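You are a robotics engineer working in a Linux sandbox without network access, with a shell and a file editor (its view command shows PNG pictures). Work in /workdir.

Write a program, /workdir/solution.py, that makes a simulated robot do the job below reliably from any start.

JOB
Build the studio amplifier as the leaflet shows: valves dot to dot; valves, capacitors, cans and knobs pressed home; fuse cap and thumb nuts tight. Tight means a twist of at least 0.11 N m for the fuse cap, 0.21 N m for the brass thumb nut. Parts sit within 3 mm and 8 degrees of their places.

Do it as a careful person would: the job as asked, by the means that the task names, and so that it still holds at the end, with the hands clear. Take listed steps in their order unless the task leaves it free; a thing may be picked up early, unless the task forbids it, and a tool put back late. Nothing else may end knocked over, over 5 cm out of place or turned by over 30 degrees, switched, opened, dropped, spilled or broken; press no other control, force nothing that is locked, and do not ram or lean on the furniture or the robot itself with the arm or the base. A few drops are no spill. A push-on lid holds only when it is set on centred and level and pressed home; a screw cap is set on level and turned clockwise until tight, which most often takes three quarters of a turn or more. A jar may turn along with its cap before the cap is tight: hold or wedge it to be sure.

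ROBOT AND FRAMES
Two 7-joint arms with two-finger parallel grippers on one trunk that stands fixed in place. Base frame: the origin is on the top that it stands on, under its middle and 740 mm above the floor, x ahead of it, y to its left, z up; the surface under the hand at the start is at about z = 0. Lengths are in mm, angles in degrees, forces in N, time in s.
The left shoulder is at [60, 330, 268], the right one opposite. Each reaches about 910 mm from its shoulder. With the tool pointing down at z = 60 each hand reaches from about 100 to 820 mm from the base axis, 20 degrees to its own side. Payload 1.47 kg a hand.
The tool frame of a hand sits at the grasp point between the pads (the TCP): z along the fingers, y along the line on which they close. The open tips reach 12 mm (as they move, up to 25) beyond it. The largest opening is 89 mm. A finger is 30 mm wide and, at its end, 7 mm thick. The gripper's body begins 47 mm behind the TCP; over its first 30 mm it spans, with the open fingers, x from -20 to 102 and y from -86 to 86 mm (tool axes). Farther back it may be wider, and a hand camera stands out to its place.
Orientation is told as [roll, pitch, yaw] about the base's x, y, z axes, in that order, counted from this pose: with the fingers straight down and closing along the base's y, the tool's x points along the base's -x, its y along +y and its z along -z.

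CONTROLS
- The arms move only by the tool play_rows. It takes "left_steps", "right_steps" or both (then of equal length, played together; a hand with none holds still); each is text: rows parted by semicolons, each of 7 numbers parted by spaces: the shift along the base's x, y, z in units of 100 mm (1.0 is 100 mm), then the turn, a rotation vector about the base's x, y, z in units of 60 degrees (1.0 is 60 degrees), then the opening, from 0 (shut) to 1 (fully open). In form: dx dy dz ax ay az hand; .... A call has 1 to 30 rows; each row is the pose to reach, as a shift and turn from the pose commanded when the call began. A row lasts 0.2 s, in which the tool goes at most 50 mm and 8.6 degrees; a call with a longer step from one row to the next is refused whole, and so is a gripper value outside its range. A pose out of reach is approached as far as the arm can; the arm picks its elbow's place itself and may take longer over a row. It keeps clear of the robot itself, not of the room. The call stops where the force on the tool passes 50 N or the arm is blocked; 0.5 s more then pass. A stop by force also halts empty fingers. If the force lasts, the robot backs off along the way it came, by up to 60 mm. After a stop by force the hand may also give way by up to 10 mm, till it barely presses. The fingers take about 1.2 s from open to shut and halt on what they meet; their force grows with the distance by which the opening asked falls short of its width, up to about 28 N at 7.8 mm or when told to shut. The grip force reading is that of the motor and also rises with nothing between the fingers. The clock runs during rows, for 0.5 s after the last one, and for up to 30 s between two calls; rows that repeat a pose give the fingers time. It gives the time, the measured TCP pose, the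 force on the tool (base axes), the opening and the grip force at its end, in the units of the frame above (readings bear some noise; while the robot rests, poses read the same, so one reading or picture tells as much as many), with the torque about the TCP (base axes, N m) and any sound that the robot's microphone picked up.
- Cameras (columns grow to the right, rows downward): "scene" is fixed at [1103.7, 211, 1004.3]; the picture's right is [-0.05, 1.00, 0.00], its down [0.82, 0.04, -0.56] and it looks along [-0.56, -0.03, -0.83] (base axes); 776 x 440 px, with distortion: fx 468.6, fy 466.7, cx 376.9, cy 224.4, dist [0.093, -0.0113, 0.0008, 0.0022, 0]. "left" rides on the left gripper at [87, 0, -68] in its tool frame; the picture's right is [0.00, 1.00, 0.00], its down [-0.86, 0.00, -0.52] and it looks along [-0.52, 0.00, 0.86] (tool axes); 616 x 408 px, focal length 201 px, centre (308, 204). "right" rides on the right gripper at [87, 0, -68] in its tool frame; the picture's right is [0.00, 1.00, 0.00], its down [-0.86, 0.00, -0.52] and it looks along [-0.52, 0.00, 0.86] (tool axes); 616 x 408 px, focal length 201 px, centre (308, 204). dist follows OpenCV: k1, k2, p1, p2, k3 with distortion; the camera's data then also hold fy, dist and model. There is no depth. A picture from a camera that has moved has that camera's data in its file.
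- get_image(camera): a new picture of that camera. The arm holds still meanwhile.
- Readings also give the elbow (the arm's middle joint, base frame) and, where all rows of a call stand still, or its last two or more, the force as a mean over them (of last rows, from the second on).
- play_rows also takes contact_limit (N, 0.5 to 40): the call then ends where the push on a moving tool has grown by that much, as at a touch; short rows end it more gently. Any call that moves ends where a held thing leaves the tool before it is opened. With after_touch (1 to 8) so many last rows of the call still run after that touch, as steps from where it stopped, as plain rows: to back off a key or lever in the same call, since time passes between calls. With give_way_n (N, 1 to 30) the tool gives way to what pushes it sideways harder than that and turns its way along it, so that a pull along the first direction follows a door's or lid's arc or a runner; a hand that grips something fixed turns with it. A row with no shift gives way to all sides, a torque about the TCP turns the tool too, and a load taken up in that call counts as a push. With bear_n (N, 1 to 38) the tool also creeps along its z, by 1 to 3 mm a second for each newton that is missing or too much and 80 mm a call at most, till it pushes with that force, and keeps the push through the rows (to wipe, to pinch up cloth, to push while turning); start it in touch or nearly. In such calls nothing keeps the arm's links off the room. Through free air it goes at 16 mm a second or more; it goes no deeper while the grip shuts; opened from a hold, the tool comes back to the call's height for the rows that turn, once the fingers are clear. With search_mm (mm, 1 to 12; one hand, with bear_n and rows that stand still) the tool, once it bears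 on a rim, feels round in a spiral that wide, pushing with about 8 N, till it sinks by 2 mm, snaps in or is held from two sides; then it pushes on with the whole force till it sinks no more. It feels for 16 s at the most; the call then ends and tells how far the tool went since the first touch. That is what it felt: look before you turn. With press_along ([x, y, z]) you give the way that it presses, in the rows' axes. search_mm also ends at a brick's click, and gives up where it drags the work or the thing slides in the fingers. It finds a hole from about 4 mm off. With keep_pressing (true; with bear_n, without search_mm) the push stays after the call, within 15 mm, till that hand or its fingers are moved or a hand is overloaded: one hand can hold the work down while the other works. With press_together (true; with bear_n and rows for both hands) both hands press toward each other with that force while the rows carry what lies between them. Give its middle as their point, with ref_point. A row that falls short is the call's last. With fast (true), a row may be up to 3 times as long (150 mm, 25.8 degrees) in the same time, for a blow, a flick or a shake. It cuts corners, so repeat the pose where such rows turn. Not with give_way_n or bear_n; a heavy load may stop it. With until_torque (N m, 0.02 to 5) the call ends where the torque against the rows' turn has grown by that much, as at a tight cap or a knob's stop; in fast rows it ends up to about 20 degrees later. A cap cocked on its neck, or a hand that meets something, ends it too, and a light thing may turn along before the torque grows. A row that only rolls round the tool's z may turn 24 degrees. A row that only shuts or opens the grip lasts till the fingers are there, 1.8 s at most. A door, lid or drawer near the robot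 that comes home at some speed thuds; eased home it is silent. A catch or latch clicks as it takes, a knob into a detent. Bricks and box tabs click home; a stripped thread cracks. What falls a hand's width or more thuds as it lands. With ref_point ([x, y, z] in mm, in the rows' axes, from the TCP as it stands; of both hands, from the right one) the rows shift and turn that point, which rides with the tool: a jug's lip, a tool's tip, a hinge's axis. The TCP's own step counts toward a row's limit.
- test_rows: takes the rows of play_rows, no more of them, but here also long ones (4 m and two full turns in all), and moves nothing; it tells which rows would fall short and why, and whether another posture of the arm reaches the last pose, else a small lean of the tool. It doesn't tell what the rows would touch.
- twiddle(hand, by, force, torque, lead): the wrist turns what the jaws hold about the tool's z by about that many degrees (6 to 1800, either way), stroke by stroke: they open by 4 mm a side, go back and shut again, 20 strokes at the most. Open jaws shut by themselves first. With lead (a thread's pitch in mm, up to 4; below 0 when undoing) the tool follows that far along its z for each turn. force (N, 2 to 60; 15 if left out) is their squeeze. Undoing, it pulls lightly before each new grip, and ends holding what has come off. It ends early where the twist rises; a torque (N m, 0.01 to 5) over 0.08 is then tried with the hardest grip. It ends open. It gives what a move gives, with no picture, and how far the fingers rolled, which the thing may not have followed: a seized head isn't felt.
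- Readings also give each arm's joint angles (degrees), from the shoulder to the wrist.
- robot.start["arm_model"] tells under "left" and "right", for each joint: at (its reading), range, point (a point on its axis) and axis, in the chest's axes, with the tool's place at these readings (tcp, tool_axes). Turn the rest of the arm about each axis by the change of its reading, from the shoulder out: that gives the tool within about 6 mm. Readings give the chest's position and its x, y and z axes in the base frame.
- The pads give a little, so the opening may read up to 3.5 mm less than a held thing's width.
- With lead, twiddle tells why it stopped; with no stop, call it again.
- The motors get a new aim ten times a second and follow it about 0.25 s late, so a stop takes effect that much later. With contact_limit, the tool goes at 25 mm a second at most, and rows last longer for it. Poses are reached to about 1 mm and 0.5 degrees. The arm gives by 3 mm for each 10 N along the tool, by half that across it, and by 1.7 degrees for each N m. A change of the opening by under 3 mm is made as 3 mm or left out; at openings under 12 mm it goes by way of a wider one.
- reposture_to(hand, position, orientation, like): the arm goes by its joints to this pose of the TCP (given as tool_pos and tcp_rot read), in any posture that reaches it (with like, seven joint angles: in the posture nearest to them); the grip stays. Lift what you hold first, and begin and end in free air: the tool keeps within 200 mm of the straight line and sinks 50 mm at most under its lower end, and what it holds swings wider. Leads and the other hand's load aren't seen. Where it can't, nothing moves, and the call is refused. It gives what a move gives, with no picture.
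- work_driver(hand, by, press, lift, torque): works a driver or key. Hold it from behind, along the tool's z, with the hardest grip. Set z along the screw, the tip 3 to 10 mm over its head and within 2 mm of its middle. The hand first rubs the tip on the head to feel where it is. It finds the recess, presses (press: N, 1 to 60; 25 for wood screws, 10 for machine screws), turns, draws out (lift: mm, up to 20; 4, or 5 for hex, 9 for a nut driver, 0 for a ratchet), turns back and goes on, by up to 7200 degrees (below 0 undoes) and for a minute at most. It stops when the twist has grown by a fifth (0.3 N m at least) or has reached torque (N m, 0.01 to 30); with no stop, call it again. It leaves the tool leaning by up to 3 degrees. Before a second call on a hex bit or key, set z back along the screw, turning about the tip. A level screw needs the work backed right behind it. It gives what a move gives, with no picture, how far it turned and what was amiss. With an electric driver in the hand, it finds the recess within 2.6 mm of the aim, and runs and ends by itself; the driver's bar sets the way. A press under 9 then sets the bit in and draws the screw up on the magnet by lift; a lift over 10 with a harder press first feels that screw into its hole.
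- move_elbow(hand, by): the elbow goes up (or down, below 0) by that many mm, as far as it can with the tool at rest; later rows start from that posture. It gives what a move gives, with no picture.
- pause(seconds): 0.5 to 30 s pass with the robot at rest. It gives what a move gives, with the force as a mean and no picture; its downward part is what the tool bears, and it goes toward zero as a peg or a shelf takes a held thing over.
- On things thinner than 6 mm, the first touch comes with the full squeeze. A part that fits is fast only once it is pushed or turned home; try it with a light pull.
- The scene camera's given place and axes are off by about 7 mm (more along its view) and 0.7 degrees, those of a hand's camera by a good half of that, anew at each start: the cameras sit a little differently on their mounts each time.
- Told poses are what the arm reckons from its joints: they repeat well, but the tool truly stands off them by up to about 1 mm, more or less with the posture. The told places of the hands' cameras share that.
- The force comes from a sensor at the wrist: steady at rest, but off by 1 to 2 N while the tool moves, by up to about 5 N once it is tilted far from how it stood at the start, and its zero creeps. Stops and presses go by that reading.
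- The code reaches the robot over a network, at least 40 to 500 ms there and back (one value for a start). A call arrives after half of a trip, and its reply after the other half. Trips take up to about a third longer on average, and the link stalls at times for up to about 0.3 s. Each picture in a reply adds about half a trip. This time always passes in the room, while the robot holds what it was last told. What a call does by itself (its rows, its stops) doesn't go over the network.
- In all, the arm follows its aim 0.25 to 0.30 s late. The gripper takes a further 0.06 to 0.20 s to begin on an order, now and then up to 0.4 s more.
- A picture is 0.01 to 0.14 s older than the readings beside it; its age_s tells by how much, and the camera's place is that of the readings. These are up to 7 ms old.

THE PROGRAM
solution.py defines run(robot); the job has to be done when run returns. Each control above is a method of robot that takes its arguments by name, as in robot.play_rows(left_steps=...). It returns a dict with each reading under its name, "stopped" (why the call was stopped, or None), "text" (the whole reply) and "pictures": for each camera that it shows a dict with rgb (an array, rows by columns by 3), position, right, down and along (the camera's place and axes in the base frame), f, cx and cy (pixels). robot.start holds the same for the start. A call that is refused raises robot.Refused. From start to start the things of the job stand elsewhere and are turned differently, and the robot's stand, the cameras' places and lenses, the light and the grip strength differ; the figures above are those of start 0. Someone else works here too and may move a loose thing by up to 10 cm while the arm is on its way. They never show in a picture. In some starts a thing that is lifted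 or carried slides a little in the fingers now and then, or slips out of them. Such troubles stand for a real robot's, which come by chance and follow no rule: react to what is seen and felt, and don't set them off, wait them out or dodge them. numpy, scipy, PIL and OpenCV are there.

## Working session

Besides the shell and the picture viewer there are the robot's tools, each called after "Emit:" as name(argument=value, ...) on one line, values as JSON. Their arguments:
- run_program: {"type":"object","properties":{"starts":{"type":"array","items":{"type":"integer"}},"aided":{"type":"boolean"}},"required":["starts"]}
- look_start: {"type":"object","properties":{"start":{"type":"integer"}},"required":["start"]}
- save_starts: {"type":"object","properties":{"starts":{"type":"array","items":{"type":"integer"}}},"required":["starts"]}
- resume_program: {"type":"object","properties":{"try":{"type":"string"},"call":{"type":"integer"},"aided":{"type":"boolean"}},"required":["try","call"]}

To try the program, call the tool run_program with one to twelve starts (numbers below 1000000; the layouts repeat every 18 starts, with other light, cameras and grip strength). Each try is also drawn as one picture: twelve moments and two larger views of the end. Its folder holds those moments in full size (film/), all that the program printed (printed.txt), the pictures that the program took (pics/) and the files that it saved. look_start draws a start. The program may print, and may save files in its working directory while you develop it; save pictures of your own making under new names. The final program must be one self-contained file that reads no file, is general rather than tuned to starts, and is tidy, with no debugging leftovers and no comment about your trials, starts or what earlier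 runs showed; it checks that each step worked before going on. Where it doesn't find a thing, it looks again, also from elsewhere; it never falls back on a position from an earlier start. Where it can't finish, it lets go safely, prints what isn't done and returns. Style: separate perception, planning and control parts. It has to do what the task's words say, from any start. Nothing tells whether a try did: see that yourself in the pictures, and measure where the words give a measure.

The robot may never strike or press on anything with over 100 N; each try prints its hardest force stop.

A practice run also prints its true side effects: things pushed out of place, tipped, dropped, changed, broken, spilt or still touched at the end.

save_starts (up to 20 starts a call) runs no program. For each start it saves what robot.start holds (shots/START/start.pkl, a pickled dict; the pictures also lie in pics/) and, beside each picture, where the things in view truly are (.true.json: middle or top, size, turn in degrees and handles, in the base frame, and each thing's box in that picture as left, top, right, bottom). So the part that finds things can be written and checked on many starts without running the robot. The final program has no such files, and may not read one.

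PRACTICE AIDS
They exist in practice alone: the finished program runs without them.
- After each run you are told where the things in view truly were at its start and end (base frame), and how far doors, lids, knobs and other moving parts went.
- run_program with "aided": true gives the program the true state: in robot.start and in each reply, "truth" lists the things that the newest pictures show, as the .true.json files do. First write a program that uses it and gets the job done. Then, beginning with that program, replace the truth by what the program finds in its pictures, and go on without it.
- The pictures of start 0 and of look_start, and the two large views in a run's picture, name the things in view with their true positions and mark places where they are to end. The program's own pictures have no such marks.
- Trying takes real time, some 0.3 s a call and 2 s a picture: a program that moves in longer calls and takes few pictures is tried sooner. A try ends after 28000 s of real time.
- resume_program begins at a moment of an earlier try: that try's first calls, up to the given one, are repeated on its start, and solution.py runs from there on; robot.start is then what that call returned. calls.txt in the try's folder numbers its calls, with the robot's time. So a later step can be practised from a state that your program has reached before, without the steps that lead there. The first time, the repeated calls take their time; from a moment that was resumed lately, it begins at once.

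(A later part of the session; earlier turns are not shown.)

```bash
cd /workdir && ls && wc -l src/*.py && cat devhook.py exp.py && tail -c 600 solution.py
```

```text
amp.py
ba.py
cam.py
det.py
detall.sh
devhook.py
devlib.py
dr.py
dv.py
e1.py
ed.py
ev_held.py
ex.py
exp.py
exp_013.py
fix004.pkl
geo.py
lab.py
labels.pkl
lay.py
lf.py
lg.sh
log.txt
mk.sh
mock.py
mock2.py
mont.py
nf.py
o0.txt
o1.txt
o2.txt
pics
pl.py
plan18.py
prof.py
runs
shots
solution.py
src
src_009
src_010
src_012
src_013
st.py
st2.py
st3.py
st4.py
st5.py
start0
sv.py
t.py
t2.py
tab.py
tr.py
two.sh
v
var.py
   204 src/10_geometry.py
    40 src/20_robot_shape.py
   107 src/30_kit.py
   189 src/35_parts.py
   288 src/40_views.py
   266 src/50_finding.py
    70 src/55_bench.py
   191 src/60_planning.py
   387 src/65_grasps.py
   270 src/70_control.py
   190 src/75_scout.py
   315 src/80_fitter.py
    44 src/90_job.py
  2561 total


# ---- development only
import pickle, time, builtins, traceback, os, re
np.set_printoptions(precision=1, suppress=True, linewidth=200)
LOG = open("log.txt", "w", buffering=1)
T0 = time.process_time()
START = int(re.findall(r"start(\d+)", os.getcwd())[-1]) if re.findall(r"start(\d+)", os.getcwd()) else -1
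def log(*a): builtins.print(*a, file=LOG)
def print(*a): builtins.print(*a); log("!!", *a)
def desc(T): return np.r_[T[:3, 3], bearing(T[:3, 0]), angle_between(T[:3, 2], Z)]
TAG = ["start"]; COUNT = [0]; TRUTH = [None]; CALLS = [0]; LAST = [None]; WORLD = {}
NAMES = {CAPACITOR: "can capacitor", KNOB: "fluted knob", FUSE: "cartridge fuse"}
_call, _view = Hand.call, Hand.view
class TimeUp(Exception): pass
CAP_S = [2600]; BEFORE = [None]
def call(self, control, **kw):
    if self.reading.get("time_s", 0) > CAP_S[0]: raise TimeUp()
    if BEFORE[0]: kw = BEFORE[0](self, control, kw)
    try: rep = _call(self, control, **kw)
    except Setback as e: log("  REFUSED", control, e); raise
    CALLS[0] += 1
    if control == "get_image":
        TRUTH[0] = rep.get("truth"); return rep
    s = self.side; opts = {k: v for k, v in kw.items() if not k.endswith("_steps") and k not in ("hand", "position", "orientation", "like", "press_along")}
    n = kw.get(s + "_steps", "").count(";") + 1
    P = self.pose
    extra = [x.split("; the commanded")[0].replace("the force on the tool changed by as much as was asked", "CONTACT").replace(" (left hand)", "").replace(" (right hand)", "") for x in rep["text"].split("\n") if not x.startswith(("left_", "right_", "time_s", "chest")) and "joints allow" not in x and "stops so far" not in x]
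    o = ",".join(f"{k[:5]}={v}" if v is not True else k for k, v in opts.items())
    log(f"  #{CALLS[0]} t{rep['time_s']:.0f} {s[0]} {control[:4]}{n} {o} p{P[:3,3]} h{heading_of(P):.1f} l{angle_between(P[:3,2],-Z):.1f} F{self.value('contact_force')} T{np.round(self.value('wrist_torque'),2).tolist()} w{self.opening:.1f}" + (f" foot{self.foot_height:.1f}" if self.load else "") + (f" q{self.joints.round().astype(int)}" if kw.get('fast') or control[:4]=='repo' else '') + (f" {extra}" if extra else ""))
    return rep
def view(self, picture=None):
    picture = picture or self.call("get_image", camera=self.side)["pictures"][self.side]
    v = _view(self, picture); COUNT[0] += 1
    p = dict(picture); p.update(tool=(self.pose[:3, 3], self.pose[:3, :3]), width=self.opening, truth=TRUTH[0], side=self.side, error=self.mount.error.copy(), white=self.mount.white.copy())
    b = WORLD.get("bench"); pack = lambda q: (q.kind.name, q.pose.copy())
    p.update(load=self.load and pack(self.held), loose=[pack(q) for q in b.loose], fitted=[pack(q) for q in b.fitted], fixtures=[(f.top, len(f.holes), f.pose.copy()) for f in b.fixtures], held=[pack(h.held) for h in WORLD["arms"].hands.values() if h.load])
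    name = f"p{COUNT[0]:03d}_{self.side[0]}_{TAG[0]}.pkl"; pickle.dump(p, open(name, "wb")); v.name = name; log("  pic", name, f"call{CALLS[0]}")
    return v
Hand.call, Hand.view = call, view
def true_of(part):
    c = [t for t in TRUTH[0] or [] if t["name"] == NAMES.get(part.kind, part.kind.name)]
    return min(c, key=lambda t: norm(np.array(t["centre"]) - part.middle)) if c else None
def err(part):
    t = true_of(part)
    if not t: return f"at{desc(part.pose)}"
    return f"e{part.middle - t['centre']} yaw{wrap(bearing(part.pose[:3, 0]) - t['yaw']):.1f} tilt{angle_between(part.axis, Z):.1f}/{t['tilt']}"
def wrap_method(cls, name, before=None, after=None):
    old = getattr(cls, name)
    def new(self, *a, **k):
        if before: before(self, *a, **k)
        r = old(self, *a, **k)
        if after: after(self, r, *a, **k)
        return r
    setattr(cls, name, new)
def tag(t): TAG[0] = t.replace(" ", "")
def spy(name):
    old = globals()[name]
    def new(*a, **k):
        r = old(*a, **k); WORLD[name] = r; return r
    globals()[name] = new
for n_ in ("fit_part", "fit_held", "fit_fixture", "read_mark"): spy(n_)
def mk():
    r = WORLD.pop("read_mark", "-"); return f"mark {r if r is None or isinstance(r, str) else round(float(r), 1)}"
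def fixerr(f):
    t = [t for t in TRUTH[0] or [] if "chassis" in t["name"]]
    return f"e{f.pose[:2, 3] - t[0]['centre'][:2]} yaw{bearing(f.pose[:3, 0]) - t[0]['yaw']:.2f}" if t and f.top > 30 else f"at{desc(f.pose)}"
wrap_method(Scout, "__init__", after=lambda s, r, arms, bench: WORLD.update(bench=bench, arms=arms))
wrap_method(Scout, "survey", lambda s, *a: tag("survey"), lambda s, r, *a: [log("FOUND", q.kind.name, f"{q.score:.2f}", q.middle, q.axis if not q.upright else "") for q in s.bench.loose] + [log("FIXTURES", [desc(f.pose) for f in s.bench.fixtures], "missing", [k.name for k in s.bench.missing])])
wrap_method(Scout, "locate_chassis", after=lambda s, r, h, *a, **k: log("CHASSIS", h.side, len(r), f"{WORLD['fit_fixture'].support:.2f}", fixerr(s.bench.chassis), h.mount.error[:3, 3], rotation_vector(h.mount.error[:3, :3])))
wrap_method(Scout, "take_stock", lambda s, *a: (tag("stock"), log("STOCK", a, [k.name for k in s.bench.missing])))
wrap_method(Scout, "examine", lambda s, q: tag("examine" + q.kind.name), lambda s, r, q: log("EXAMINE", q.kind.name, r, f"{WORLD['fit_part'].score:.2f}", err(q), desc(q.pose), mk()))
_find = find_parts
def find_parts(wanted, views, *a):
    t = time.process_time(); r = _find(wanted, views, *a)
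    if TAG[0] != "survey": log("SEARCH", len(views), f"cpu{time.process_time() - t:.0f}", [(q.kind.name, round(float(q.score), 2), desc(q.pose)) for q in r])
    return r
wrap_method(Scout, "confirm", after=lambda s, r, q, v: log("CONFIRM", q.kind.name, r, f"{WORLD['fit_part'].score:.2f}", err(q), mk()))
wrap_method(Scout, "check_load", after=lambda s, r, h, v: log("LOAD", h.load.kind.name, r, f"{WORLD['fit_held'][0].score:.2f} slid{int(WORLD['fit_held'][1])}", err(h.held), mk(), "in tool", h.load.pose[:3, 3], h.load.axis * 57))
wrap_method(Scout, "line_up", lambda s, h, f, d, **k: tag(("high" if d > 3 else "hover") + h.load.kind.name), lambda s, r, h, f, d, **k: f.flat or log("LINEUP", r, f"{WORLD['fit_fixture'].support:.2f} n{WORLD['fit_fixture'].count}", fixerr(f.fixture)))
wrap_method(Scout, "read_key", lambda s, h: tag("pins"), lambda s, r, h: log("PINS", mk(), err(h.held)))
wrap_method(Scout, "read_pointer", lambda s, h, k: tag("pointer"), lambda s, r, h, k: log("POINTER", f"{r:.1f}", err(k)))
wrap_method(Fitter, "fit", lambda s, k, at: log(f"STEP {k.name} {at} cpu{time.process_time() - T0:.0f}"))
wrap_method(Fitter, "choose", after=lambda s, r, k, so: (tag("over" + k.name), log("SHOVE", k.name, r[1].side, r[1].start[:3, 3], r[1].end[:3, 3]) if isinstance(r[1], Shove) else log("GRASP", k.name, r[1].side, f"from tilt{angle_between(r[0].axis, Z):.0f} {r[0].middle} spin{heading_of(r[1].grip):.0f} pitch{angle_between(r[1].grip[:3, 2], -Z):.0f} cost{r[1].cost:.1f} open{r[1].opening:.0f}", "socket" if r[1].place is so else f"to tilt{angle_between(r[1].place.axes[:, 2], Z):.0f} seat{r[1].place.seat:.1f} {r[1].place.pose(0)[:2, 3]}")))
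wrap_method(Fitter, "recover", lambda s: log("RECOVER"))
_run = run
def run(robot):
    pickle.dump(robot.start, open("start.pkl", "wb"))
    if "SUBSETS" in globals(): STEPS[:] = [STEPS[i] for i in SUBSETS(START)]
    try: (globals().get("EXPERIMENTS", {}).get(START) or _run)(robot)
    except TimeUp: print("time cap")
    except Exception: log(traceback.format_exc()); raise
# ---- recovery experiment
PLANS = {90: (0, 3, 7, 15), 91: (3, 4, 9, 12), 92: (1, 5, 11, 16), 93: (3, 6, 10, 15), 94: (2, 4, 8, 13), 95: (3, 9, 12, 16),
         96: (0, 4, 5, 15), 97: (3, 7, 11, 16), 98: (1, 4, 10, 13), 99: (3, 6, 8, 15), 100: (2, 9, -10, 14, 16), 101: (3, 4, 5, 7)}
def recovery_experiment(robot):
    CAP_S[0] = 1350
    rng = np.random.default_rng(START)
    bench = Bench(); arms = Arms(robot, bench); scout = Scout(arms, bench); fitter = Fitter(arms, scout, bench)
    persist(lambda: scout.survey(robot.start["pictures"]), lambda: None)
    def take_stock(self, near=()):
        tag("stock"); log("STOCK", near, [k.name for k in bench.missing])
        for part in [part for part in bench.loose if part.doubtful and part.kind is state["kind"]]: self.examine(part)
        if bench.missing and state["looks"] < 3:
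            state["looks"] += 1; tag("again"); self.search(self.look_again(), bench.chassis.pose[:3, 3], 600)
            if bench.missing: state["looks"] += 1
        for centre in near[:1]:
            if bench.missing: self.search(self.look_round(arms.use(nearest_side(centre)), np.r_[centre[:2], TRAY_TOP], 300), centre, 220)
    Scout.take_stock = take_stock
    Fitter.screw_down = lambda self, hand, socket: hand.roll(hand.held.pose[:3, 3], -200, bear_n=4, until_torque=0.2)
    state = {}
    def hook(h, control, kw):
        key = h.side + "_steps"
        if control == "play_rows" and h.load and kw.get("fast") and not state["done"] and TAG[0].startswith("over"):
            rows = [r.split() for r in kw[key].split(";")]; n = int(state["share"] * len(rows))
            rows = rows[:n + 3]
            for r in rows[n:]: r[6] = "%.4f" % min(1, (h.opening + 25) / FULL_OPENING)
            rows += [rows[-1]] * 3
            state["done"] = True; log("DROP", h.load.kind.name)
            return {**kw, key: ";".join(" ".join(r) for r in rows[:30])}
        return kw
    BEFORE[0] = hook
    for i in PLANS[START]:
        kind, at = STEPS[abs(i)]; state.update(kind=kind, done=i < 0, looks=0, share=rng.uniform(0.1, 0.6 if kind is GUARD else 0.95))
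        spare = [q for q in bench.loose if q.kind is kind][1:]
        if i >= 0:
            for q in spare: q.kind = replace(kind); q.examined = True
            hidden = len(spare); old = Bench.missing
            Bench.missing = property(lambda b: [k for k in [kind] if not any(q.kind is kind for q in b.loose) and not any(h.load and h.holds(h.load) for h in arms.hands.values())])
        ok = persist(lambda: fitter.fit(kind, at), fitter.recover)
        log("RESULT", kind.name, ok)
        if not ok:
            for h in arms.hands.values():
                if h.load: persist(fitter.recover, lambda: None)
        if i >= 0:
            for q in spare: q.kind = kind
    for h in arms.hands.values(): persist(lambda: arms.park(h), h.withdraw)
EXPERIMENTS = {s: recovery_experiment for s in PLANS}
          Bench.missing = property(lambda b: [k for k in [kind] if not any(q.kind is kind for q in b.loose) and not any(h.load and h.holds(h.load) for h in arms.hands.values())])
        ok = persist(lambda: fitter.fit(kind, at), fitter.recover)
        log("RESULT", kind.name, ok)
        if not ok:
            for h in arms.hands.values():
                if h.load: persist(fitter.recover, lambda: None)
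        if i >= 0:
            for q in spare: q.kind = kind
    for h in arms.hands.values(): persist(lambda: arms.park(h), h.withdraw)
EXPERIMENTS = {s: recovery_experiment for s in PLANS}
```

Emit:
run_program(starts=[90,91,92,93,94,95,96,97,98,99,100,101], aided=true)

```text
start 90: the program ran to its end; ended at 1351 s after 735 calls; force stops 0; side effects: none; picture: runs/014_start90/film.png
truly, at the start (base frame, mm): amplifier chassis middle [400.0, 138.0, 92.0], turned 45.0 degrees; cartridge fuse middle [774.0, 350.0, 24.0], turned 37.0 degrees; valve guard middle [615.0, 420.0, 31.0], turned 37.0 degrees; can capacitor middle [251.0, -193.0, 50.0], turned 42.0 degrees; can capacitor middle [155.0, -146.0, 50.0], turned 42.0 degrees; driver valve middle [318.0, -242.0, 40.0], turned -63.0 degrees; driver valve middle [366.0, -188.0, 40.0], turned 150.0 degrees; rectifier valve middle [92.0, 63.0, 54.0], turned 133.0 degrees; output valve middle [222.0, -85.0, 65.0], turned 42.0 degrees; output valve middle [73.0, -85.0, 65.0], turned 42.0 degrees; fluted knob middle [677.0, 189.0, 29.0], turned 37.0 degrees; fluted knob middle [725.0, 225.0, 29.0], turned 37.0 degrees; fluted knob middle [772.0, 261.0, 29.0], turned 37.0 degrees; shield can middle [613.0, 323.0, 57.0], turned 37.0 degrees; shield can middle [693.0, 383.0, 57.0], turned 37.0 degrees; fuse cap middle [820.0, 298.0, 33.0], turned 37.0 degrees
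truly, at the end (base frame, mm): amplifier chassis middle [400.0, 138.0, 92.0], turned 45.0 degrees; cartridge fuse middle [774.0, 350.0, 24.0], turned 37.0 degrees; valve guard middle [615.0, 420.0, 31.0], turned 37.0 degrees; can capacitor middle [251.0, -193.0, 50.0], turned 42.0 degrees; can capacitor middle [155.0, -146.0, 50.0], turned 42.0 degrees; driver valve middle [318.0, -242.0, 40.0], turned -63.0 degrees; driver valve middle [366.0, -188.0, 40.0], turned 150.0 degrees; rectifier valve middle [92.0, 63.0, 54.0], turned 133.0 degrees; output valve middle [222.0, -85.0, 65.0], turned 42.0 degrees; output valve middle [73.0, -85.0, 65.0], turned 42.0 degrees; fluted knob middle [691.0, 201.0, 29.0], turned 88.0 degrees; fluted knob middle [725.0, 225.0, 29.0], turned 37.0 degrees; fluted knob middle [772.0, 261.0, 29.0], turned 37.0 degrees; shield can middle [613.0, 323.0, 57.0], turned 37.0 degrees; shield can middle [693.0, 383.0, 57.0], turned 37.0 degrees; fuse cap middle [820.0, 298.0, 33.0], turned 37.0 degrees
Setback: the knob slipped out of the fingers.
Setback: the knob cannot be taken so that it fits.
Setback: there is no room to put the knob in as it is held.
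Setback: there is no room to put the knob in as it is held.
Setback: the knob finds no way in.
time cap

start 91: the program ran to its end; ended at 1352 s after 701 calls; force stops 0; side effects: none; picture: runs/014_start91/film.png
truly, at the start (base frame, mm): amplifier chassis middle [414.0, 121.0, 92.0], turned 51.0 degrees; cartridge fuse middle [784.0, 372.0, 24.0], turned 37.0 degrees; valve guard middle [624.0, 442.0, 31.0], turned 37.0 degrees; can capacitor middle [409.0, -207.0, 16.0], turned -133.0 degrees; can capacitor middle [175.0, -146.0, 50.0], turned 44.0 degrees; driver valve middle [327.0, -232.0, 40.0], turned 72.0 degrees; driver valve middle [279.0, -269.0, 40.0], turned 30.0 degrees; rectifier valve middle [156.0, 132.0, 54.0], turned -87.0 degrees; output valve middle [239.0, -83.0, 65.0], turned 44.0 degrees; output valve middle [90.0, -89.0, 65.0], turned 44.0 degrees; fluted knob middle [686.0, 211.0, 29.0], turned 37.0 degrees; fluted knob middle [734.0, 247.0, 29.0], turned 37.0 degrees; fluted knob middle [782.0, 283.0, 29.0], turned 37.0 degrees; shield can middle [623.0, 345.0, 57.0], turned 37.0 degrees; shield can middle [703.0, 405.0, 57.0], turned 37.0 degrees; fuse cap middle [830.0, 319.0, 33.0], turned 37.0 degrees
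truly, at the end (base frame, mm): amplifier chassis middle [414.0, 121.0, 92.0], turned 51.0 degrees; valve guard middle [624.0, 442.0, 31.0], turned 37.0 degrees; can capacitor middle [409.0, -207.0, 16.0], turned -133.0 degrees; can capacitor middle [175.0, -146.0, 50.0], turned 44.0 degrees; driver valve middle [327.0, -232.0, 40.0], turned 72.0 degrees; driver valve middle [279.0, -269.0, 40.0], turned 30.0 degrees; rectifier valve middle [156.0, 132.0, 54.0], turned -87.0 degrees; output valve middle [239.0, -83.0, 65.0], turned 44.0 degrees; output valve middle [90.0, -89.0, 65.0], turned 44.0 degrees; fluted knob middle [686.0, 211.0, 29.0], turned 37.0 degrees; fluted knob middle [734.0, 247.0, 29.0], turned 37.0 degrees; fluted knob middle [782.0, 283.0, 29.0], turned 37.0 degrees; shield can middle [623.0, 345.0, 57.0], turned 37.0 degrees; shield can middle [703.0, 405.0, 57.0], turned 37.0 degrees; fuse cap middle [555.0, 187.0, 86.0], turned 81.0 degrees; brass thumb nut middle [661.0, 277.0, 28.0], turned 37.0 degrees
Setback: the fuse slipped out of the fingers.
Setback: the fuse cannot be taken so that it fits.
Setback: the fingers missed the fuse.
Setback: there is no room to put the fuse in as it is held.
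Setback: the fuse cap slipped out of the fingers.
time cap

start 92: the program ran to its end; ended at 1350 s after 589 calls; force stops 0; side effects: none; picture: runs/014_start92/film.png
truly, at the start (base frame, mm): amplifier chassis middle [400.0, 138.0, 92.0], turned 45.0 degrees; cartridge fuse middle [809.0, 255.0, 19.0], turned 51.0 degrees; valve guard middle [591.0, 456.0, 31.0], turned 38.0 degrees; can capacitor middle [279.0, -187.0, 50.0], turned 45.0 degrees; can capacitor middle [180.0, -145.0, 50.0], turned 45.0 degrees; driver valve middle [287.0, -261.0, 40.0], turned 143.0 degrees; driver valve middle [332.0, -217.0, 40.0], turned 90.0 degrees; rectifier valve middle [130.0, 77.0, 54.0], turned -34.0 degrees; output valve middle [244.0, -81.0, 65.0], turned 45.0 degrees; output valve middle [95.0, -88.0, 65.0], turned 45.0 degrees; fluted knob middle [656.0, 226.0, 29.0], turned 38.0 degrees; fluted knob middle [703.0, 263.0, 29.0], turned 38.0 degrees; fluted knob middle [750.0, 300.0, 29.0], turned 38.0 degrees; shield can middle [590.0, 359.0, 57.0], turned 38.0 degrees; shield can middle [669.0, 420.0, 57.0], turned 38.0 degrees; fuse cap middle [798.0, 336.0, 33.0], turned 38.0 degrees
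truly, at the end (base frame, mm): amplifier chassis middle [399.0, 138.0, 92.0], turned 45.0 degrees; cartridge fuse middle [809.0, 255.0, 19.0], turned 51.0 degrees; valve guard middle [591.0, 456.0, 31.0], turned 38.0 degrees; can capacitor middle [279.0, -187.0, 50.0], turned 45.0 degrees; can capacitor middle [204.0, -172.0, 36.0], turned 126.0 degrees; driver valve middle [287.0, -261.0, 40.0], turned 143.0 degrees; driver valve middle [332.0, -217.0, 40.0], turned 90.0 degrees; rectifier valve middle [-57.0, 159.0, 18.0], turned 170.0 degrees; output valve middle [244.0, -80.0, 65.0], turned 44.0 degrees; output valve middle [95.0, -88.0, 65.0], turned 45.0 degrees; fluted knob middle [656.0, 226.0, 29.0], turned 38.0 degrees; fluted knob middle [703.0, 263.0, 29.0], turned 38.0 degrees; fluted knob middle [476.0, 118.0, 62.0], turned 45.0 degrees; shield can middle [590.0, 359.0, 57.0], turned 38.0 degrees; shield can middle [669.0, 420.0, 57.0], turned 38.0 degrees; fuse cap middle [798.0, 336.0, 33.0], turned 38.0 degrees
Setback: the knob slipped out of the fingers.
Setback: there is no room to put the knob in as it is held.
Setback: the capacitor slipped out of the fingers.
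Setback: no capacitor can be got at.
Setback: no capacitor can be got at.
Setback: no capacitor can be got at.
Setback: no capacitor can be got at.
Setback: no capacitor can be got at.
Setback: no capacitor can be got at.
Setback: the rectifier valve slipped out of the fingers.
Setback: no rectifier valve can be got at.
Setback: no rectifier valve can be got at.
Setback: no rectifier valve can be got at.
Setback: no rectifier valve can be got at.
Setback: no rectifier valve can be got at.
Setback: no rectifier valve can be got at.
Setback: the thumb nut slipped out of the fingers.
time cap

start 93: the program ran to its end; ended at 1352 s after 656 calls; force stops 0; side effects: amp capacitor0 on the floor; picture: runs/014_start93/film.png
truly, at the start (base frame, mm): amplifier chassis middle [400.0, 138.0, 92.0], turned 45.0 degrees; cartridge fuse middle [730.0, 402.0, 24.0], turned 54.0 degrees; valve guard middle [557.0, 423.0, 31.0], turned 54.0 degrees; can capacitor middle [322.0, -278.0, 16.0], turned -134.0 degrees; can capacitor middle [177.0, -139.0, 50.0], turned 44.0 degrees; driver valve middle [398.0, -79.0, 14.0], turned -52.0 degrees; driver valve middle [349.0, -204.0, 40.0], turned 14.0 degrees; rectifier valve middle [114.0, 91.0, 54.0], turned 116.0 degrees; output valve middle [242.0, -76.0, 65.0], turned 44.0 degrees; output valve middle [94.0, -80.0, 65.0], turned 44.0 degrees; fluted knob middle [683.0, 219.0, 29.0], turned 54.0 degrees; fluted knob middle [718.0, 268.0, 29.0], turned 54.0 degrees; fluted knob middle [754.0, 316.0, 29.0], turned 54.0 degrees; shield can middle [583.0, 329.0, 57.0], turned 54.0 degrees; shield can middle [642.0, 410.0, 57.0], turned 54.0 degrees; fuse cap middle [789.0, 365.0, 33.0], turned 54.0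 degrees
truly, at the end (base frame, mm): amplifier chassis middle [400.0, 138.0, 92.0], turned 45.0 degrees; cartridge fuse middle [563.0, 196.0, 69.0], turned -179.0 degrees; valve guard middle [557.0, 423.0, 31.0], turned 54.0 degrees; can capacitor middle [846.0, -760.0, -724.0], turned -62.0 degrees; can capacitor middle [177.0, -139.0, 50.0], turned 44.0 degrees; driver valve middle [398.0, -79.0, 14.0], turned -52.0 degrees; driver valve middle [302.0, -239.0, 15.0], turned -106.0 degrees; rectifier valve middle [114.0, 91.0, 54.0], turned 116.0 degrees; output valve middle [242.0, -76.0, 65.0], turned 44.0 degrees; output valve middle [94.0, -80.0, 65.0], turned 44.0 degrees; fluted knob middle [683.0, 219.0, 29.0], turned 54.0 degrees; fluted knob middle [718.0, 268.0, 29.0], turned 54.0 degrees; fluted knob middle [754.0, 316.0, 29.0], turned 54.0 degrees; shield can middle [651.0, 363.0, 41.0], turned 155.0 degrees; shield can middle [556.0, 290.0, 41.0], turned 8.0 degrees; fuse cap middle [789.0, 365.0, 33.0], turned 54.0 degrees
Setback: the fuse slipped out of the fingers.
Setback: the fingers missed the fuse.
Setback: the fingers missed the fuse.
Setback: the fingers missed the fuse.
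Setback: the fingers missed the fuse.
Setback: the fingers missed the fuse.
Setback: no fuse can be got at.
Setback: the capacitor slipped out of the fingers.
Setback: a capacitor is nowhere to be found.
Setback: the shield can slipped out of the fingers.
Setback: something is in the shield can's way.
Setback: something is in the shield can's way.
Setback: something is in the shield can's way.
Setback: something is in the shield can's way.
Setback: something is in the shield can's way.
Setback: something is in the shield can's way.
Setback: the hand met something on its way to the thumb nut.
Setback: the hand met something on its way to the thumb nut.
Setback: the thumb nut slipped out of the fingers.
time cap

start 94: the program ran to its end; ended at 1126 s after 545 calls; force stops 0; side effects: amp capacitor0 on the floor; amp driver0 broken; picture: runs/014_start94/film.png
truly, at the start (base frame, mm): amplifier chassis middle [400.0, 138.0, 92.0], turned 45.0 degrees; cartridge fuse middle [708.0, 161.0, 19.0], turned 56.0 degrees; valve guard middle [549.0, 424.0, 31.0], turned 47.0 degrees; can capacitor middle [370.0, -178.0, 16.0], turned 134.0 degrees; can capacitor middle [166.0, -159.0, 50.0], turned 45.0 degrees; driver valve middle [326.0, -76.0, 40.0], turned -146.0 degrees; driver valve middle [443.0, -92.0, 14.0], turned -33.0 degrees; rectifier valve middle [90.0, 69.0, 18.0], turned 47.0 degrees; output valve middle [230.0, -96.0, 65.0], turned 45.0 degrees; output valve middle [81.0, -103.0, 65.0], turned 45.0 degrees; fluted knob middle [650.0, 207.0, 29.0], turned 47.0 degrees; fluted knob middle [691.0, 251.0, 29.0], turned 47.0 degrees; fluted knob middle [732.0, 295.0, 29.0], turned 47.0 degrees; shield can middle [565.0, 327.0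, 57.0], turned 47.0 degrees; shield can middle [633.0, 401.0, 57.0], turned 47.0 degrees; fuse cap middle [773.0, 339.0, 33.0], turned 47.0 degrees
truly, at the end (base frame, mm): amplifier chassis middle [400.0, 138.0, 92.0], turned 45.0 degrees; cartridge fuse middle [708.0, 161.0, 19.0], turned 56.0 degrees; valve guard middle [549.0, 424.0, 31.0], turned 47.0 degrees; can capacitor middle [610.0, -419.0, -724.0], turned -42.0 degrees; can capacitor middle [166.0, -159.0, 50.0], turned 45.0 degrees; driver valve middle [-7415.0, 9036.0, -60758.0], turned -151.0 degrees; driver valve middle [443.0, -92.0, 14.0], turned -33.0 degrees; rectifier valve middle [90.0, 69.0, 18.0], turned 47.0 degrees; output valve middle [400.0, 138.0, 95.0], turned 45.0 degrees; output valve middle [81.0, -103.0, 65.0], turned 45.0 degrees; fluted knob middle [510.0, 152.0, 62.0], turned 45.0 degrees; fluted knob middle [691.0, 251.0, 29.0], turned 47.0 degrees; fluted knob middle [732.0, 295.0, 29.0], turned 47.0 degrees; shield can middle [565.0, 327.0, 57.0], turned 47.0 degrees; shield can middle [633.0, 401.0, 57.0], turned 47.0 degrees; fuse cap middle [547.0, 189.0, 85.0], turned -59.0 degrees
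Setback: the knob slipped out of the fingers.
Setback: the fuse cap slipped out of the fingers.
Setback: the driver valve slipped out of the fingers.
Setback: a driver valve is nowhere to be found.
Setback: the output valve slipped out of the fingers.

start 95: the program ran to its end; ended at 1374 s after 596 calls; force stops 0; side effects: amp shield1 on the floor; picture: runs/014_start95/film.png
truly, at the start (base frame, mm): amplifier chassis middle [400.0, 138.0, 92.0], turned 45.0 degrees; cartridge fuse middle [735.0, 396.0, 24.0], turned 43.0 degrees; valve guard middle [569.0, 449.0, 31.0], turned 43.0 degrees; can capacitor middle [310.0, -249.0, 16.0], turned -49.0 degrees; can capacitor middle [164.0, -132.0, 50.0], turned 41.0 degrees; driver valve middle [372.0, -182.0, 40.0], turned 51.0 degrees; driver valve middle [316.0, -133.0, 46.0], turned 41.0 degrees; rectifier valve middle [100.0, 80.0, 54.0], turned 77.0 degrees; output valve middle [232.0, -73.0, 65.0], turned 41.0 degrees; output valve middle [84.0, -70.0, 65.0], turned 41.0 degrees; fluted knob middle [655.0, 225.0, 29.0], turned 43.0 degrees; fluted knob middle [699.0, 266.0, 29.0], turned 43.0 degrees; fluted knob middle [743.0, 307.0, 29.0], turned 43.0 degrees; shield can middle [578.0, 352.0, 57.0], turned 43.0 degrees; shield can middle [651.0, 420.0, 57.0], turned 43.0 degrees; fuse cap middle [787.0, 348.0, 33.0], turned 43.0 degrees
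truly, at the end (base frame, mm): amplifier chassis middle [400.0, 138.0, 92.0], turned 45.0 degrees; cartridge fuse middle [547.0, 188.0, 71.0], turned -23.0 degrees; valve guard middle [569.0, 449.0, 31.0], turned 43.0 degrees; can capacitor middle [310.0, -249.0, 16.0], turned -49.0 degrees; can capacitor middle [164.0, -132.0, 50.0], turned 41.0 degrees; driver valve middle [372.0, -182.0, 40.0], turned 51.0 degrees; driver valve middle [316.0, -133.0, 46.0], turned 41.0 degrees; rectifier valve middle [97.0, 81.0, 54.0], turned 78.0 degrees; output valve middle [144.0, 60.0, 30.0], turned 26.0 degrees; output valve middle [84.0, -70.0, 65.0], turned 41.0 degrees; fluted knob middle [655.0, 225.0, 29.0], turned 43.0 degrees; fluted knob middle [699.0, 266.0, 29.0], turned 43.0 degrees; fluted knob middle [743.0, 307.0, 29.0], turned 43.0 degrees; shield can middle [578.0, 352.0, 57.0], turned 43.0 degrees; shield can middle [543.0, 13.0, -719.0], turned 54.0 degrees; fuse cap middle [787.0, 348.0, 33.0], turned 43.0 degrees
Setback: the fuse slipped out of the fingers.
Setback: the shield can slipped out of the fingers.
Setback: a shield can is nowhere to be found.
Setback: the output valve slipped out of the fingers.
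Setback: a output valve is nowhere to be found.
Setback: the thumb nut slipped out of the fingers.
time cap

start 96: the program ran to its end; ended at 1354 s after 712 calls; force stops 0; side effects: amp capacitor0 is still touched; picture: runs/014_start96/film.png
truly, at the start (base frame, mm): amplifier chassis middle [400.0, 138.0, 92.0], turned 45.0 degrees; cartridge fuse middle [771.0, 371.0, 24.0], turned 31.0 degrees; valve guard middle [621.0, 459.0, 31.0], turned 31.0 degrees; can capacitor middle [271.0, -175.0, 50.0], turned 45.0 degrees; can capacitor middle [172.0, -133.0, 50.0], turned 45.0 degrees; driver valve middle [293.0, -300.0, 14.0], turned -133.0 degrees; driver valve middle [334.0, -223.0, 40.0], turned -141.0 degrees; rectifier valve middle [169.0, 140.0, 54.0], turned -173.0 degrees; output valve middle [235.0, -69.0, 65.0], turned 45.0 degrees; output valve middle [87.0, -77.0, 65.0], turned 45.0 degrees; fluted knob middle [656.0, 222.0, 29.0], turned 31.0 degrees; fluted knob middle [708.0, 253.0, 29.0], turned 31.0 degrees; fluted knob middle [760.0, 283.0, 29.0], turned 31.0 degrees; shield can middle [608.0, 362.0, 57.0], turned 31.0 degrees; shield can middle [694.0, 413.0, 57.0], turned 31.0 degrees; fuse cap middle [811.0, 314.0, 33.0], turned 31.0 degrees
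truly, at the end (base frame, mm): amplifier chassis middle [399.0, 138.0, 92.0], turned 45.0 degrees; cartridge fuse middle [771.0, 371.0, 24.0], turned 31.0 degrees; valve guard middle [621.0, 459.0, 31.0], turned 31.0 degrees; can capacitor middle [477.0, -44.0, 436.0], turned -100.0 degrees; can capacitor middle [172.0, -133.0, 50.0], turned 45.0 degrees; driver valve middle [293.0, -300.0, 14.0], turned -133.0 degrees; driver valve middle [334.0, -223.0, 40.0], turned -141.0 degrees; rectifier valve middle [169.0, 140.0, 54.0], turned -173.0 degrees; output valve middle [178.0, 6.0, 41.0], turned -95.0 degrees; output valve middle [87.0, -77.0, 65.0], turned 45.0 degrees; fluted knob middle [656.0, 222.0, 29.0], turned 31.0 degrees; fluted knob middle [543.0, 521.0, 9.0], turned 157.0 degrees; fluted knob middle [760.0, 283.0, 29.0], turned 31.0 degrees; shield can middle [608.0, 362.0, 57.0], turned 31.0 degrees; shield can middle [694.0, 413.0, 57.0], turned 31.0 degrees; fuse cap middle [547.0, 189.0, 85.0], turned 83.0 degrees
Setback: the fingers missed the knob.
Setback: the knob slipped out of the fingers.
Setback: there is no room to put the knob in as it is held.
Setback: there is no clear way for the hand.
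Setback: there is no clear way for the hand.
Setback: there is no clear way for the hand.
Setback: there is no clear way for the hand.
Setback: there is no clear way for the hand.
Setback: there is no clear way for the hand.
Setback: there is no clear way for the hand.
Setback: there is no clear way for the hand.
Setback: there is no clear way for the hand.
Setback: there is no clear way for the hand.
Setback: there is no clear way for the hand.
Setback: the knob slipped out of the fingers.
Setback: the capacitor slipped out of the fingers.
Setback: the capacitor does not go home.
Setback: the capacitor does not go home.
Setback: the capacitor does not go home.
Setback: the capacitor does not go home.
Setback: the capacitor does not go home.
time cap

start 97: the program ran to its end; ended at 1354 s after 556 calls; force stops 0; side effects: none; picture: runs/014_start97/film.png
truly, at the start (base frame, mm): amplifier chassis middle [400.0, 138.0, 92.0], turned 45.0 degrees; cartridge fuse middle [763.0, 399.0, 24.0], turned 40.0 degrees; valve guard middle [600.0, 460.0, 31.0], turned 40.0 degrees; can capacitor middle [303.0, -299.0, 16.0], turned -138.0 degrees; can capacitor middle [182.0, -139.0, 50.0], turned 42.0 degrees; driver valve middle [223.0, -237.0, 46.0], turned 42.0 degrees; driver valve middle [334.0, -136.0, 46.0], turned 42.0 degrees; rectifier valve middle [126.0, 94.0, 54.0], turned -35.0 degrees; output valve middle [249.0, -79.0, 65.0], turned 42.0 degrees; output valve middle [100.0, -78.0, 65.0], turned 42.0 degrees; fluted knob middle [675.0, 233.0, 29.0], turned 40.0 degrees; fluted knob middle [721.0, 271.0, 29.0], turned 40.0 degrees; fluted knob middle [766.0, 310.0, 29.0], turned 40.0 degrees; shield can middle [604.0, 362.0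, 57.0], turned 40.0 degrees; shield can middle [680.0, 427.0, 57.0], turned 40.0 degrees; fuse cap middle [812.0, 349.0, 33.0], turned 40.0 degrees
truly, at the end (base frame, mm): amplifier chassis middle [400.0, 138.0, 92.0], turned 45.0 degrees; cartridge fuse middle [547.0, 189.0, 71.0], turned 15.0 degrees; valve guard middle [600.0, 460.0, 31.0], turned 40.0 degrees; can capacitor middle [303.0, -299.0, 16.0], turned -138.0 degrees; can capacitor middle [182.0, -139.0, 50.0], turned 42.0 degrees; driver valve middle [66.0, 217.0, 15.0], turned 151.0 degrees; driver valve middle [334.0, -136.0, 46.0], turned 42.0 degrees; rectifier valve middle [-16.0, 238.0, 18.0], turned -67.0 degrees; output valve middle [249.0, -79.0, 65.0], turned 42.0 degrees; output valve middle [100.0, -78.0, 65.0], turned 42.0 degrees; fluted knob middle [675.0, 233.0, 29.0], turned 40.0 degrees; fluted knob middle [721.0, 271.0, 29.0], turned 40.0 degrees; fluted knob middle [766.0, 310.0, 29.0], turned 40.0 degrees; shield can middle [604.0, 362.0, 57.0], turned 40.0 degrees; shield can middle [680.0, 427.0, 57.0], turned 40.0 degrees; fuse cap middle [812.0, 349.0, 33.0], turned 40.0 degrees
Setback: the fuse slipped out of the fingers.
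Setback: the fuse slipped out of the fingers.
Setback: the driver valve slipped out of the fingers.
Setback: there is no room to put the driver valve in as it is held.
Setback: there is no clear way for the hand.
Setback: there is no clear way for the hand.
Setback: there is no clear way for the hand.
Setback: there is no clear way for the hand.
Setback: there is no clear way for the hand.
Setback: there is no clear way for the hand.
Setback: there is no clear way for the hand.
Setback: there is no clear way for the hand.
Setback: there is no clear way for the hand.
Setback: there is no clear way for the hand.
Setback: there is no clear way for the hand.
Setback: there is no clear way for the hand.
Setback: the driver valve slipped out of the fingers.
time cap

start 98: the program ran to its end; ended at 1131 s after 539 calls; force stops 0; side effects: none; picture: runs/014_start98/film.png
truly, at the start (base frame, mm): amplifier chassis middle [400.0, 138.0, 92.0], turned 45.0 degrees; cartridge fuse middle [809.0, 273.0, 19.0], turned 89.0 degrees; valve guard middle [583.0, 421.0, 31.0], turned 57.0 degrees; can capacitor middle [279.0, -187.0, 50.0], turned 45.0 degrees; can capacitor middle [180.0, -145.0, 50.0], turned 45.0 degrees; driver valve middle [226.0, -240.0, 46.0], turned 45.0 degrees; driver valve middle [308.0, -251.0, 40.0], turned 23.0 degrees; rectifier valve middle [120.0, 25.0, 54.0], turned -133.0 degrees; output valve middle [244.0, -81.0, 65.0], turned 45.0 degrees; output valve middle [95.0, -88.0, 65.0], turned 45.0 degrees; fluted knob middle [720.0, 224.0, 29.0], turned 57.0 degrees; fluted knob middle [753.0, 274.0, 29.0], turned 57.0 degrees; fluted knob middle [786.0, 324.0, 29.0], turned 57.0 degrees; shield can middle [615.0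, 328.0, 57.0], turned 57.0 degrees; shield can middle [670.0, 412.0, 57.0], turned 57.0 degrees; fuse cap middle [819.0, 375.0, 33.0], turned 57.0 degrees
truly, at the end (base frame, mm): amplifier chassis middle [400.0, 138.0, 92.0], turned 45.0 degrees; cartridge fuse middle [809.0, 273.0, 19.0], turned 89.0 degrees; valve guard middle [583.0, 421.0, 31.0], turned 57.0 degrees; can capacitor middle [279.0, -187.0, 50.0], turned 45.0 degrees; can capacitor middle [180.0, -145.0, 50.0], turned 45.0 degrees; driver valve middle [226.0, -240.0, 46.0], turned 45.0 degrees; driver valve middle [308.0, -251.0, 40.0], turned 23.0 degrees; rectifier valve middle [120.0, 25.0, 54.0], turned -133.0 degrees; output valve middle [399.0, 138.0, 95.0], turned 45.0 degrees; output valve middle [95.0, -88.0, 65.0], turned 45.0 degrees; fluted knob middle [720.0, 224.0, 29.0], turned 57.0 degrees; fluted knob middle [476.0, 118.0, 62.0], turned 43.0 degrees; fluted knob middle [786.0, 324.0, 29.0], turned 57.0 degrees; shield can middle [398.0, 40.0, 87.0], turned 45.0 degrees; shield can middle [670.0, 412.0, 57.0], turned 57.0 degrees; fuse cap middle [547.0, 189.0, 85.0], turned -165.0 degrees
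Setback: the knob slipped out of the fingers.
Setback: the fuse cap slipped out of the fingers.
Setback: the shield can slipped out of the fingers.
Setback: the output valve slipped out of the fingers.

start 99: the program ran to its end; ended at 1089 s after 476 calls; force stops 0; side effects: none; picture: runs/014_start99/film.png
truly, at the start (base frame, mm): amplifier chassis middle [400.0, 138.0, 92.0], turned 45.0 degrees; cartridge fuse middle [779.0, 384.0, 24.0], turned 44.0 degrees; valve guard middle [613.0, 435.0, 31.0], turned 44.0 degrees; can capacitor middle [300.0, -266.0, 16.0], turned 115.0 degrees; can capacitor middle [175.0, -131.0, 50.0], turned 42.0 degrees; driver valve middle [347.0, -202.0, 40.0], turned -14.0 degrees; driver valve middle [387.0, -153.0, 40.0], turned -135.0 degrees; rectifier valve middle [151.0, 104.0, 54.0], turned 70.0 degrees; output valve middle [242.0, -71.0, 65.0], turned 42.0 degrees; output valve middle [93.0, -70.0, 65.0], turned 42.0 degrees; fluted knob middle [701.0, 213.0, 29.0], turned 44.0 degrees; fluted knob middle [744.0, 254.0, 29.0], turned 44.0 degrees; fluted knob middle [788.0, 295.0, 29.0], turned 44.0 degrees; shield can middle [622.0, 338.0, 57.0], turned 44.0 degrees; shield can middle [695.0, 407.0, 57.0], turned 44.0 degrees; fuse cap middle [831.0, 337.0, 33.0], turned 44.0 degrees
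truly, at the end (base frame, mm): amplifier chassis middle [399.0, 138.0, 92.0], turned 45.0 degrees; cartridge fuse middle [641.0, 125.0, 5.0], turned -127.0 degrees; valve guard middle [613.0, 435.0, 31.0], turned 44.0 degrees; can capacitor middle [300.0, -266.0, 16.0], turned 115.0 degrees; can capacitor middle [175.0, -131.0, 50.0], turned 42.0 degrees; driver valve middle [347.0, -202.0, 40.0], turned -14.0 degrees; driver valve middle [347.0, -69.0, 14.0], turned 30.0 degrees; rectifier valve middle [151.0, 104.0, 54.0], turned 70.0 degrees; output valve middle [242.0, -71.0, 65.0], turned 42.0 degrees; output valve middle [93.0, -70.0, 65.0], turned 42.0 degrees; fluted knob middle [701.0, 213.0, 29.0], turned 44.0 degrees; fluted knob middle [744.0, 254.0, 29.0], turned 44.0 degrees; fluted knob middle [787.0, 295.0, 29.0], turned 44.0 degrees; shield can middle [622.0, 338.0, 57.0], turned 44.0 degrees; shield can middle [695.0, 407.0, 57.0], turned 44.0 degrees; fuse cap middle [831.0, 337.0, 33.0], turned 44.0 degrees
Setback: the fuse slipped out of the fingers.
Setback: no capacitor can be got at.
Setback: no capacitor can be got at.
Setback: no capacitor can be got at.
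Setback: no capacitor can be got at.
Setback: no capacitor can be got at.
Setback: no capacitor can be got at.
Setback: no capacitor can be got at.
Setback: the driver valve slipped out of the fingers.
Setback: a driver valve is nowhere to be found.
Setback: the thumb nut slipped out of the fingers.

start 100: the program ran to its end; ended at 1275 s after 677 calls; force stops 0; side effects: none; picture: runs/014_start100/film.png
truly, at the start (base frame, mm): amplifier chassis middle [400.0, 138.0, 92.0], turned 45.0 degrees; cartridge fuse middle [755.0, 369.0, 24.0], turned 33.0 degrees; valve guard middle [602.0, 451.0, 31.0], turned 33.0 degrees; can capacitor middle [268.0, -11.0, 37.0], turned -68.0 degrees; can capacitor middle [168.0, -153.0, 50.0], turned 47.0 degrees; driver valve middle [330.0, -231.0, 40.0], turned 142.0 degrees; driver valve middle [358.0, -190.0, 40.0], turned 49.0 degrees; rectifier valve middle [121.0, 87.0, 54.0], turned -113.0 degrees; output valve middle [230.0, -88.0, 65.0], turned 47.0 degrees; output valve middle [81.0, -99.0, 65.0], turned 47.0 degrees; fluted knob middle [645.0, 216.0, 29.0], turned 33.0 degrees; fluted knob middle [696.0, 248.0, 29.0], turned 33.0 degrees; fluted knob middle [747.0, 280.0, 29.0], turned 33.0 degrees; shield can middle [593.0, 354.0, 57.0], turned 33.0 degrees; shield can middle [677.0, 408.0, 57.0], turned 33.0 degrees; fuse cap middle [797.0, 313.0, 33.0], turned 33.0 degrees
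truly, at the end (base frame, mm): amplifier chassis middle [399.0, 138.0, 92.0], turned 45.0 degrees; cartridge fuse middle [755.0, 369.0, 24.0], turned 33.0 degrees; valve guard middle [400.0, 138.0, 161.0], turned 45.0 degrees; can capacitor middle [268.0, -11.0, 37.0], turned -68.0 degrees; can capacitor middle [168.0, -153.0, 50.0], turned 47.0 degrees; driver valve middle [330.0, -231.0, 40.0], turned 142.0 degrees; driver valve middle [358.0, -190.0, 40.0], turned 49.0 degrees; rectifier valve middle [121.0, 87.0, 54.0], turned -113.0 degrees; output valve middle [230.0, -88.0, 65.0], turned 47.0 degrees; output valve middle [81.0, -99.0, 65.0], turned 47.0 degrees; fluted knob middle [510.0, 152.0, 62.0], turned 45.0 degrees; fluted knob middle [696.0, 248.0, 29.0], turned 33.0 degrees; fluted knob middle [747.0, 280.0, 29.0], turned 33.0 degrees; shield can middle [440.0, 486.0, 21.0], turned -162.0 degrees; shield can middle [398.0, 40.0, 87.0], turned 37.0 degrees; fuse cap middle [797.0, 313.0, 33.0], turned 33.0 degrees
Setback: the knob slipped out of the fingers.
Setback: the knob was not where it had been seen.
Setback: the shield can slipped out of the fingers.
Setback: there is no clear way for the hand.
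Setback: there is no clear way for the hand.
Setback: there is no clear way for the hand.
Setback: there is no clear way for the hand.
Setback: there is no clear way for the hand.
Setback: there is no clear way for the hand.
Setback: there is no clear way for the hand.
Setback: there is no clear way for the hand.
Setback: there is no clear way for the hand.
Setback: there is no clear way for the hand.
Setback: there is no clear way for the hand.
Setback: there is no clear way for the hand.
Setback: there is no clear way for the hand.
Setback: the shield can slipped out of the fingers.
Setback: the valve guard slipped out of the fingers.
Setback: the thumb nut slipped out of the fingers.
Setback: the thumb nut slipped out of the fingers.

start 101: the program ran to its end; ended at 1334 s after 652 calls; force stops 0; side effects: none; picture: runs/014_start101/film.png
truly, at the start (base frame, mm): amplifier chassis middle [400.0, 138.0, 92.0], turned 45.0 degrees; cartridge fuse middle [746.0, 358.0, 24.0], turned 41.0 degrees; valve guard middle [582.0, 417.0, 31.0], turned 41.0 degrees; can capacitor middle [279.0, -187.0, 50.0], turned 45.0 degrees; can capacitor middle [180.0, -145.0, 50.0], turned 45.0 degrees; driver valve middle [226.0, -240.0, 46.0], turned 45.0 degrees; driver valve middle [332.0, -134.0, 46.0], turned 45.0 degrees; rectifier valve middle [123.0, 81.0, 54.0], turned -143.0 degrees; output valve middle [244.0, -81.0, 65.0], turned 45.0 degrees; output valve middle [358.0, -202.0, 59.0], turned -146.0 degrees; fluted knob middle [659.0, 190.0, 29.0], turned 41.0 degrees; fluted knob middle [705.0, 230.0, 29.0], turned 41.0 degrees; fluted knob middle [750.0, 269.0, 29.0], turned 41.0 degrees; shield can middle [587.0, 320.0, 57.0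], turned 41.0 degrees; shield can middle [663.0, 385.0, 57.0], turned 41.0 degrees; fuse cap middle [795.0, 308.0, 33.0], turned 41.0 degrees
truly, at the end (base frame, mm): amplifier chassis middle [400.0, 138.0, 92.0], turned 45.0 degrees; cartridge fuse middle [546.0, 189.0, 71.0], turned -72.0 degrees; valve guard middle [582.0, 417.0, 31.0], turned 41.0 degrees; can capacitor middle [279.0, -187.0, 50.0], turned 45.0 degrees; can capacitor middle [336.0, 170.0, 80.0], turned 45.0 degrees; driver valve middle [352.0, -6.0, 76.0], turned 45.0 degrees; driver valve middle [332.0, -134.0, 46.0], turned 45.0 degrees; rectifier valve middle [123.0, 81.0, 54.0], turned -143.0 degrees; output valve middle [244.0, -81.0, 65.0], turned 45.0 degrees; output valve middle [358.0, -202.0, 59.0], turned -146.0 degrees; fluted knob middle [659.0, 190.0, 29.0], turned 41.0 degrees; fluted knob middle [705.0, 230.0, 29.0], turned 41.0 degrees; fluted knob middle [750.0, 268.0, 29.0], turned 41.0 degrees; shield can middle [587.0, 320.0, 57.0], turned 41.0 degrees; shield can middle [663.0, 385.0, 57.0], turned 41.0 degrees; fuse cap middle [768.0, 323.0, 32.0], turned -33.0 degrees
Setback: the fuse slipped out of the fingers.
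Setback: the fuse cap slipped out of the fingers.
Setback: there is no clear way for the hand.
Setback: there is no clear way for the hand.
Setback: there is no clear way for the hand.
Setback: there is no clear way for the hand.
Setback: there is no clear way for the hand.
Setback: there is no clear way for the hand.
Setback: the capacitor slipped out of the fingers.
Setback: the driver valve slipped out of the fingers.
```

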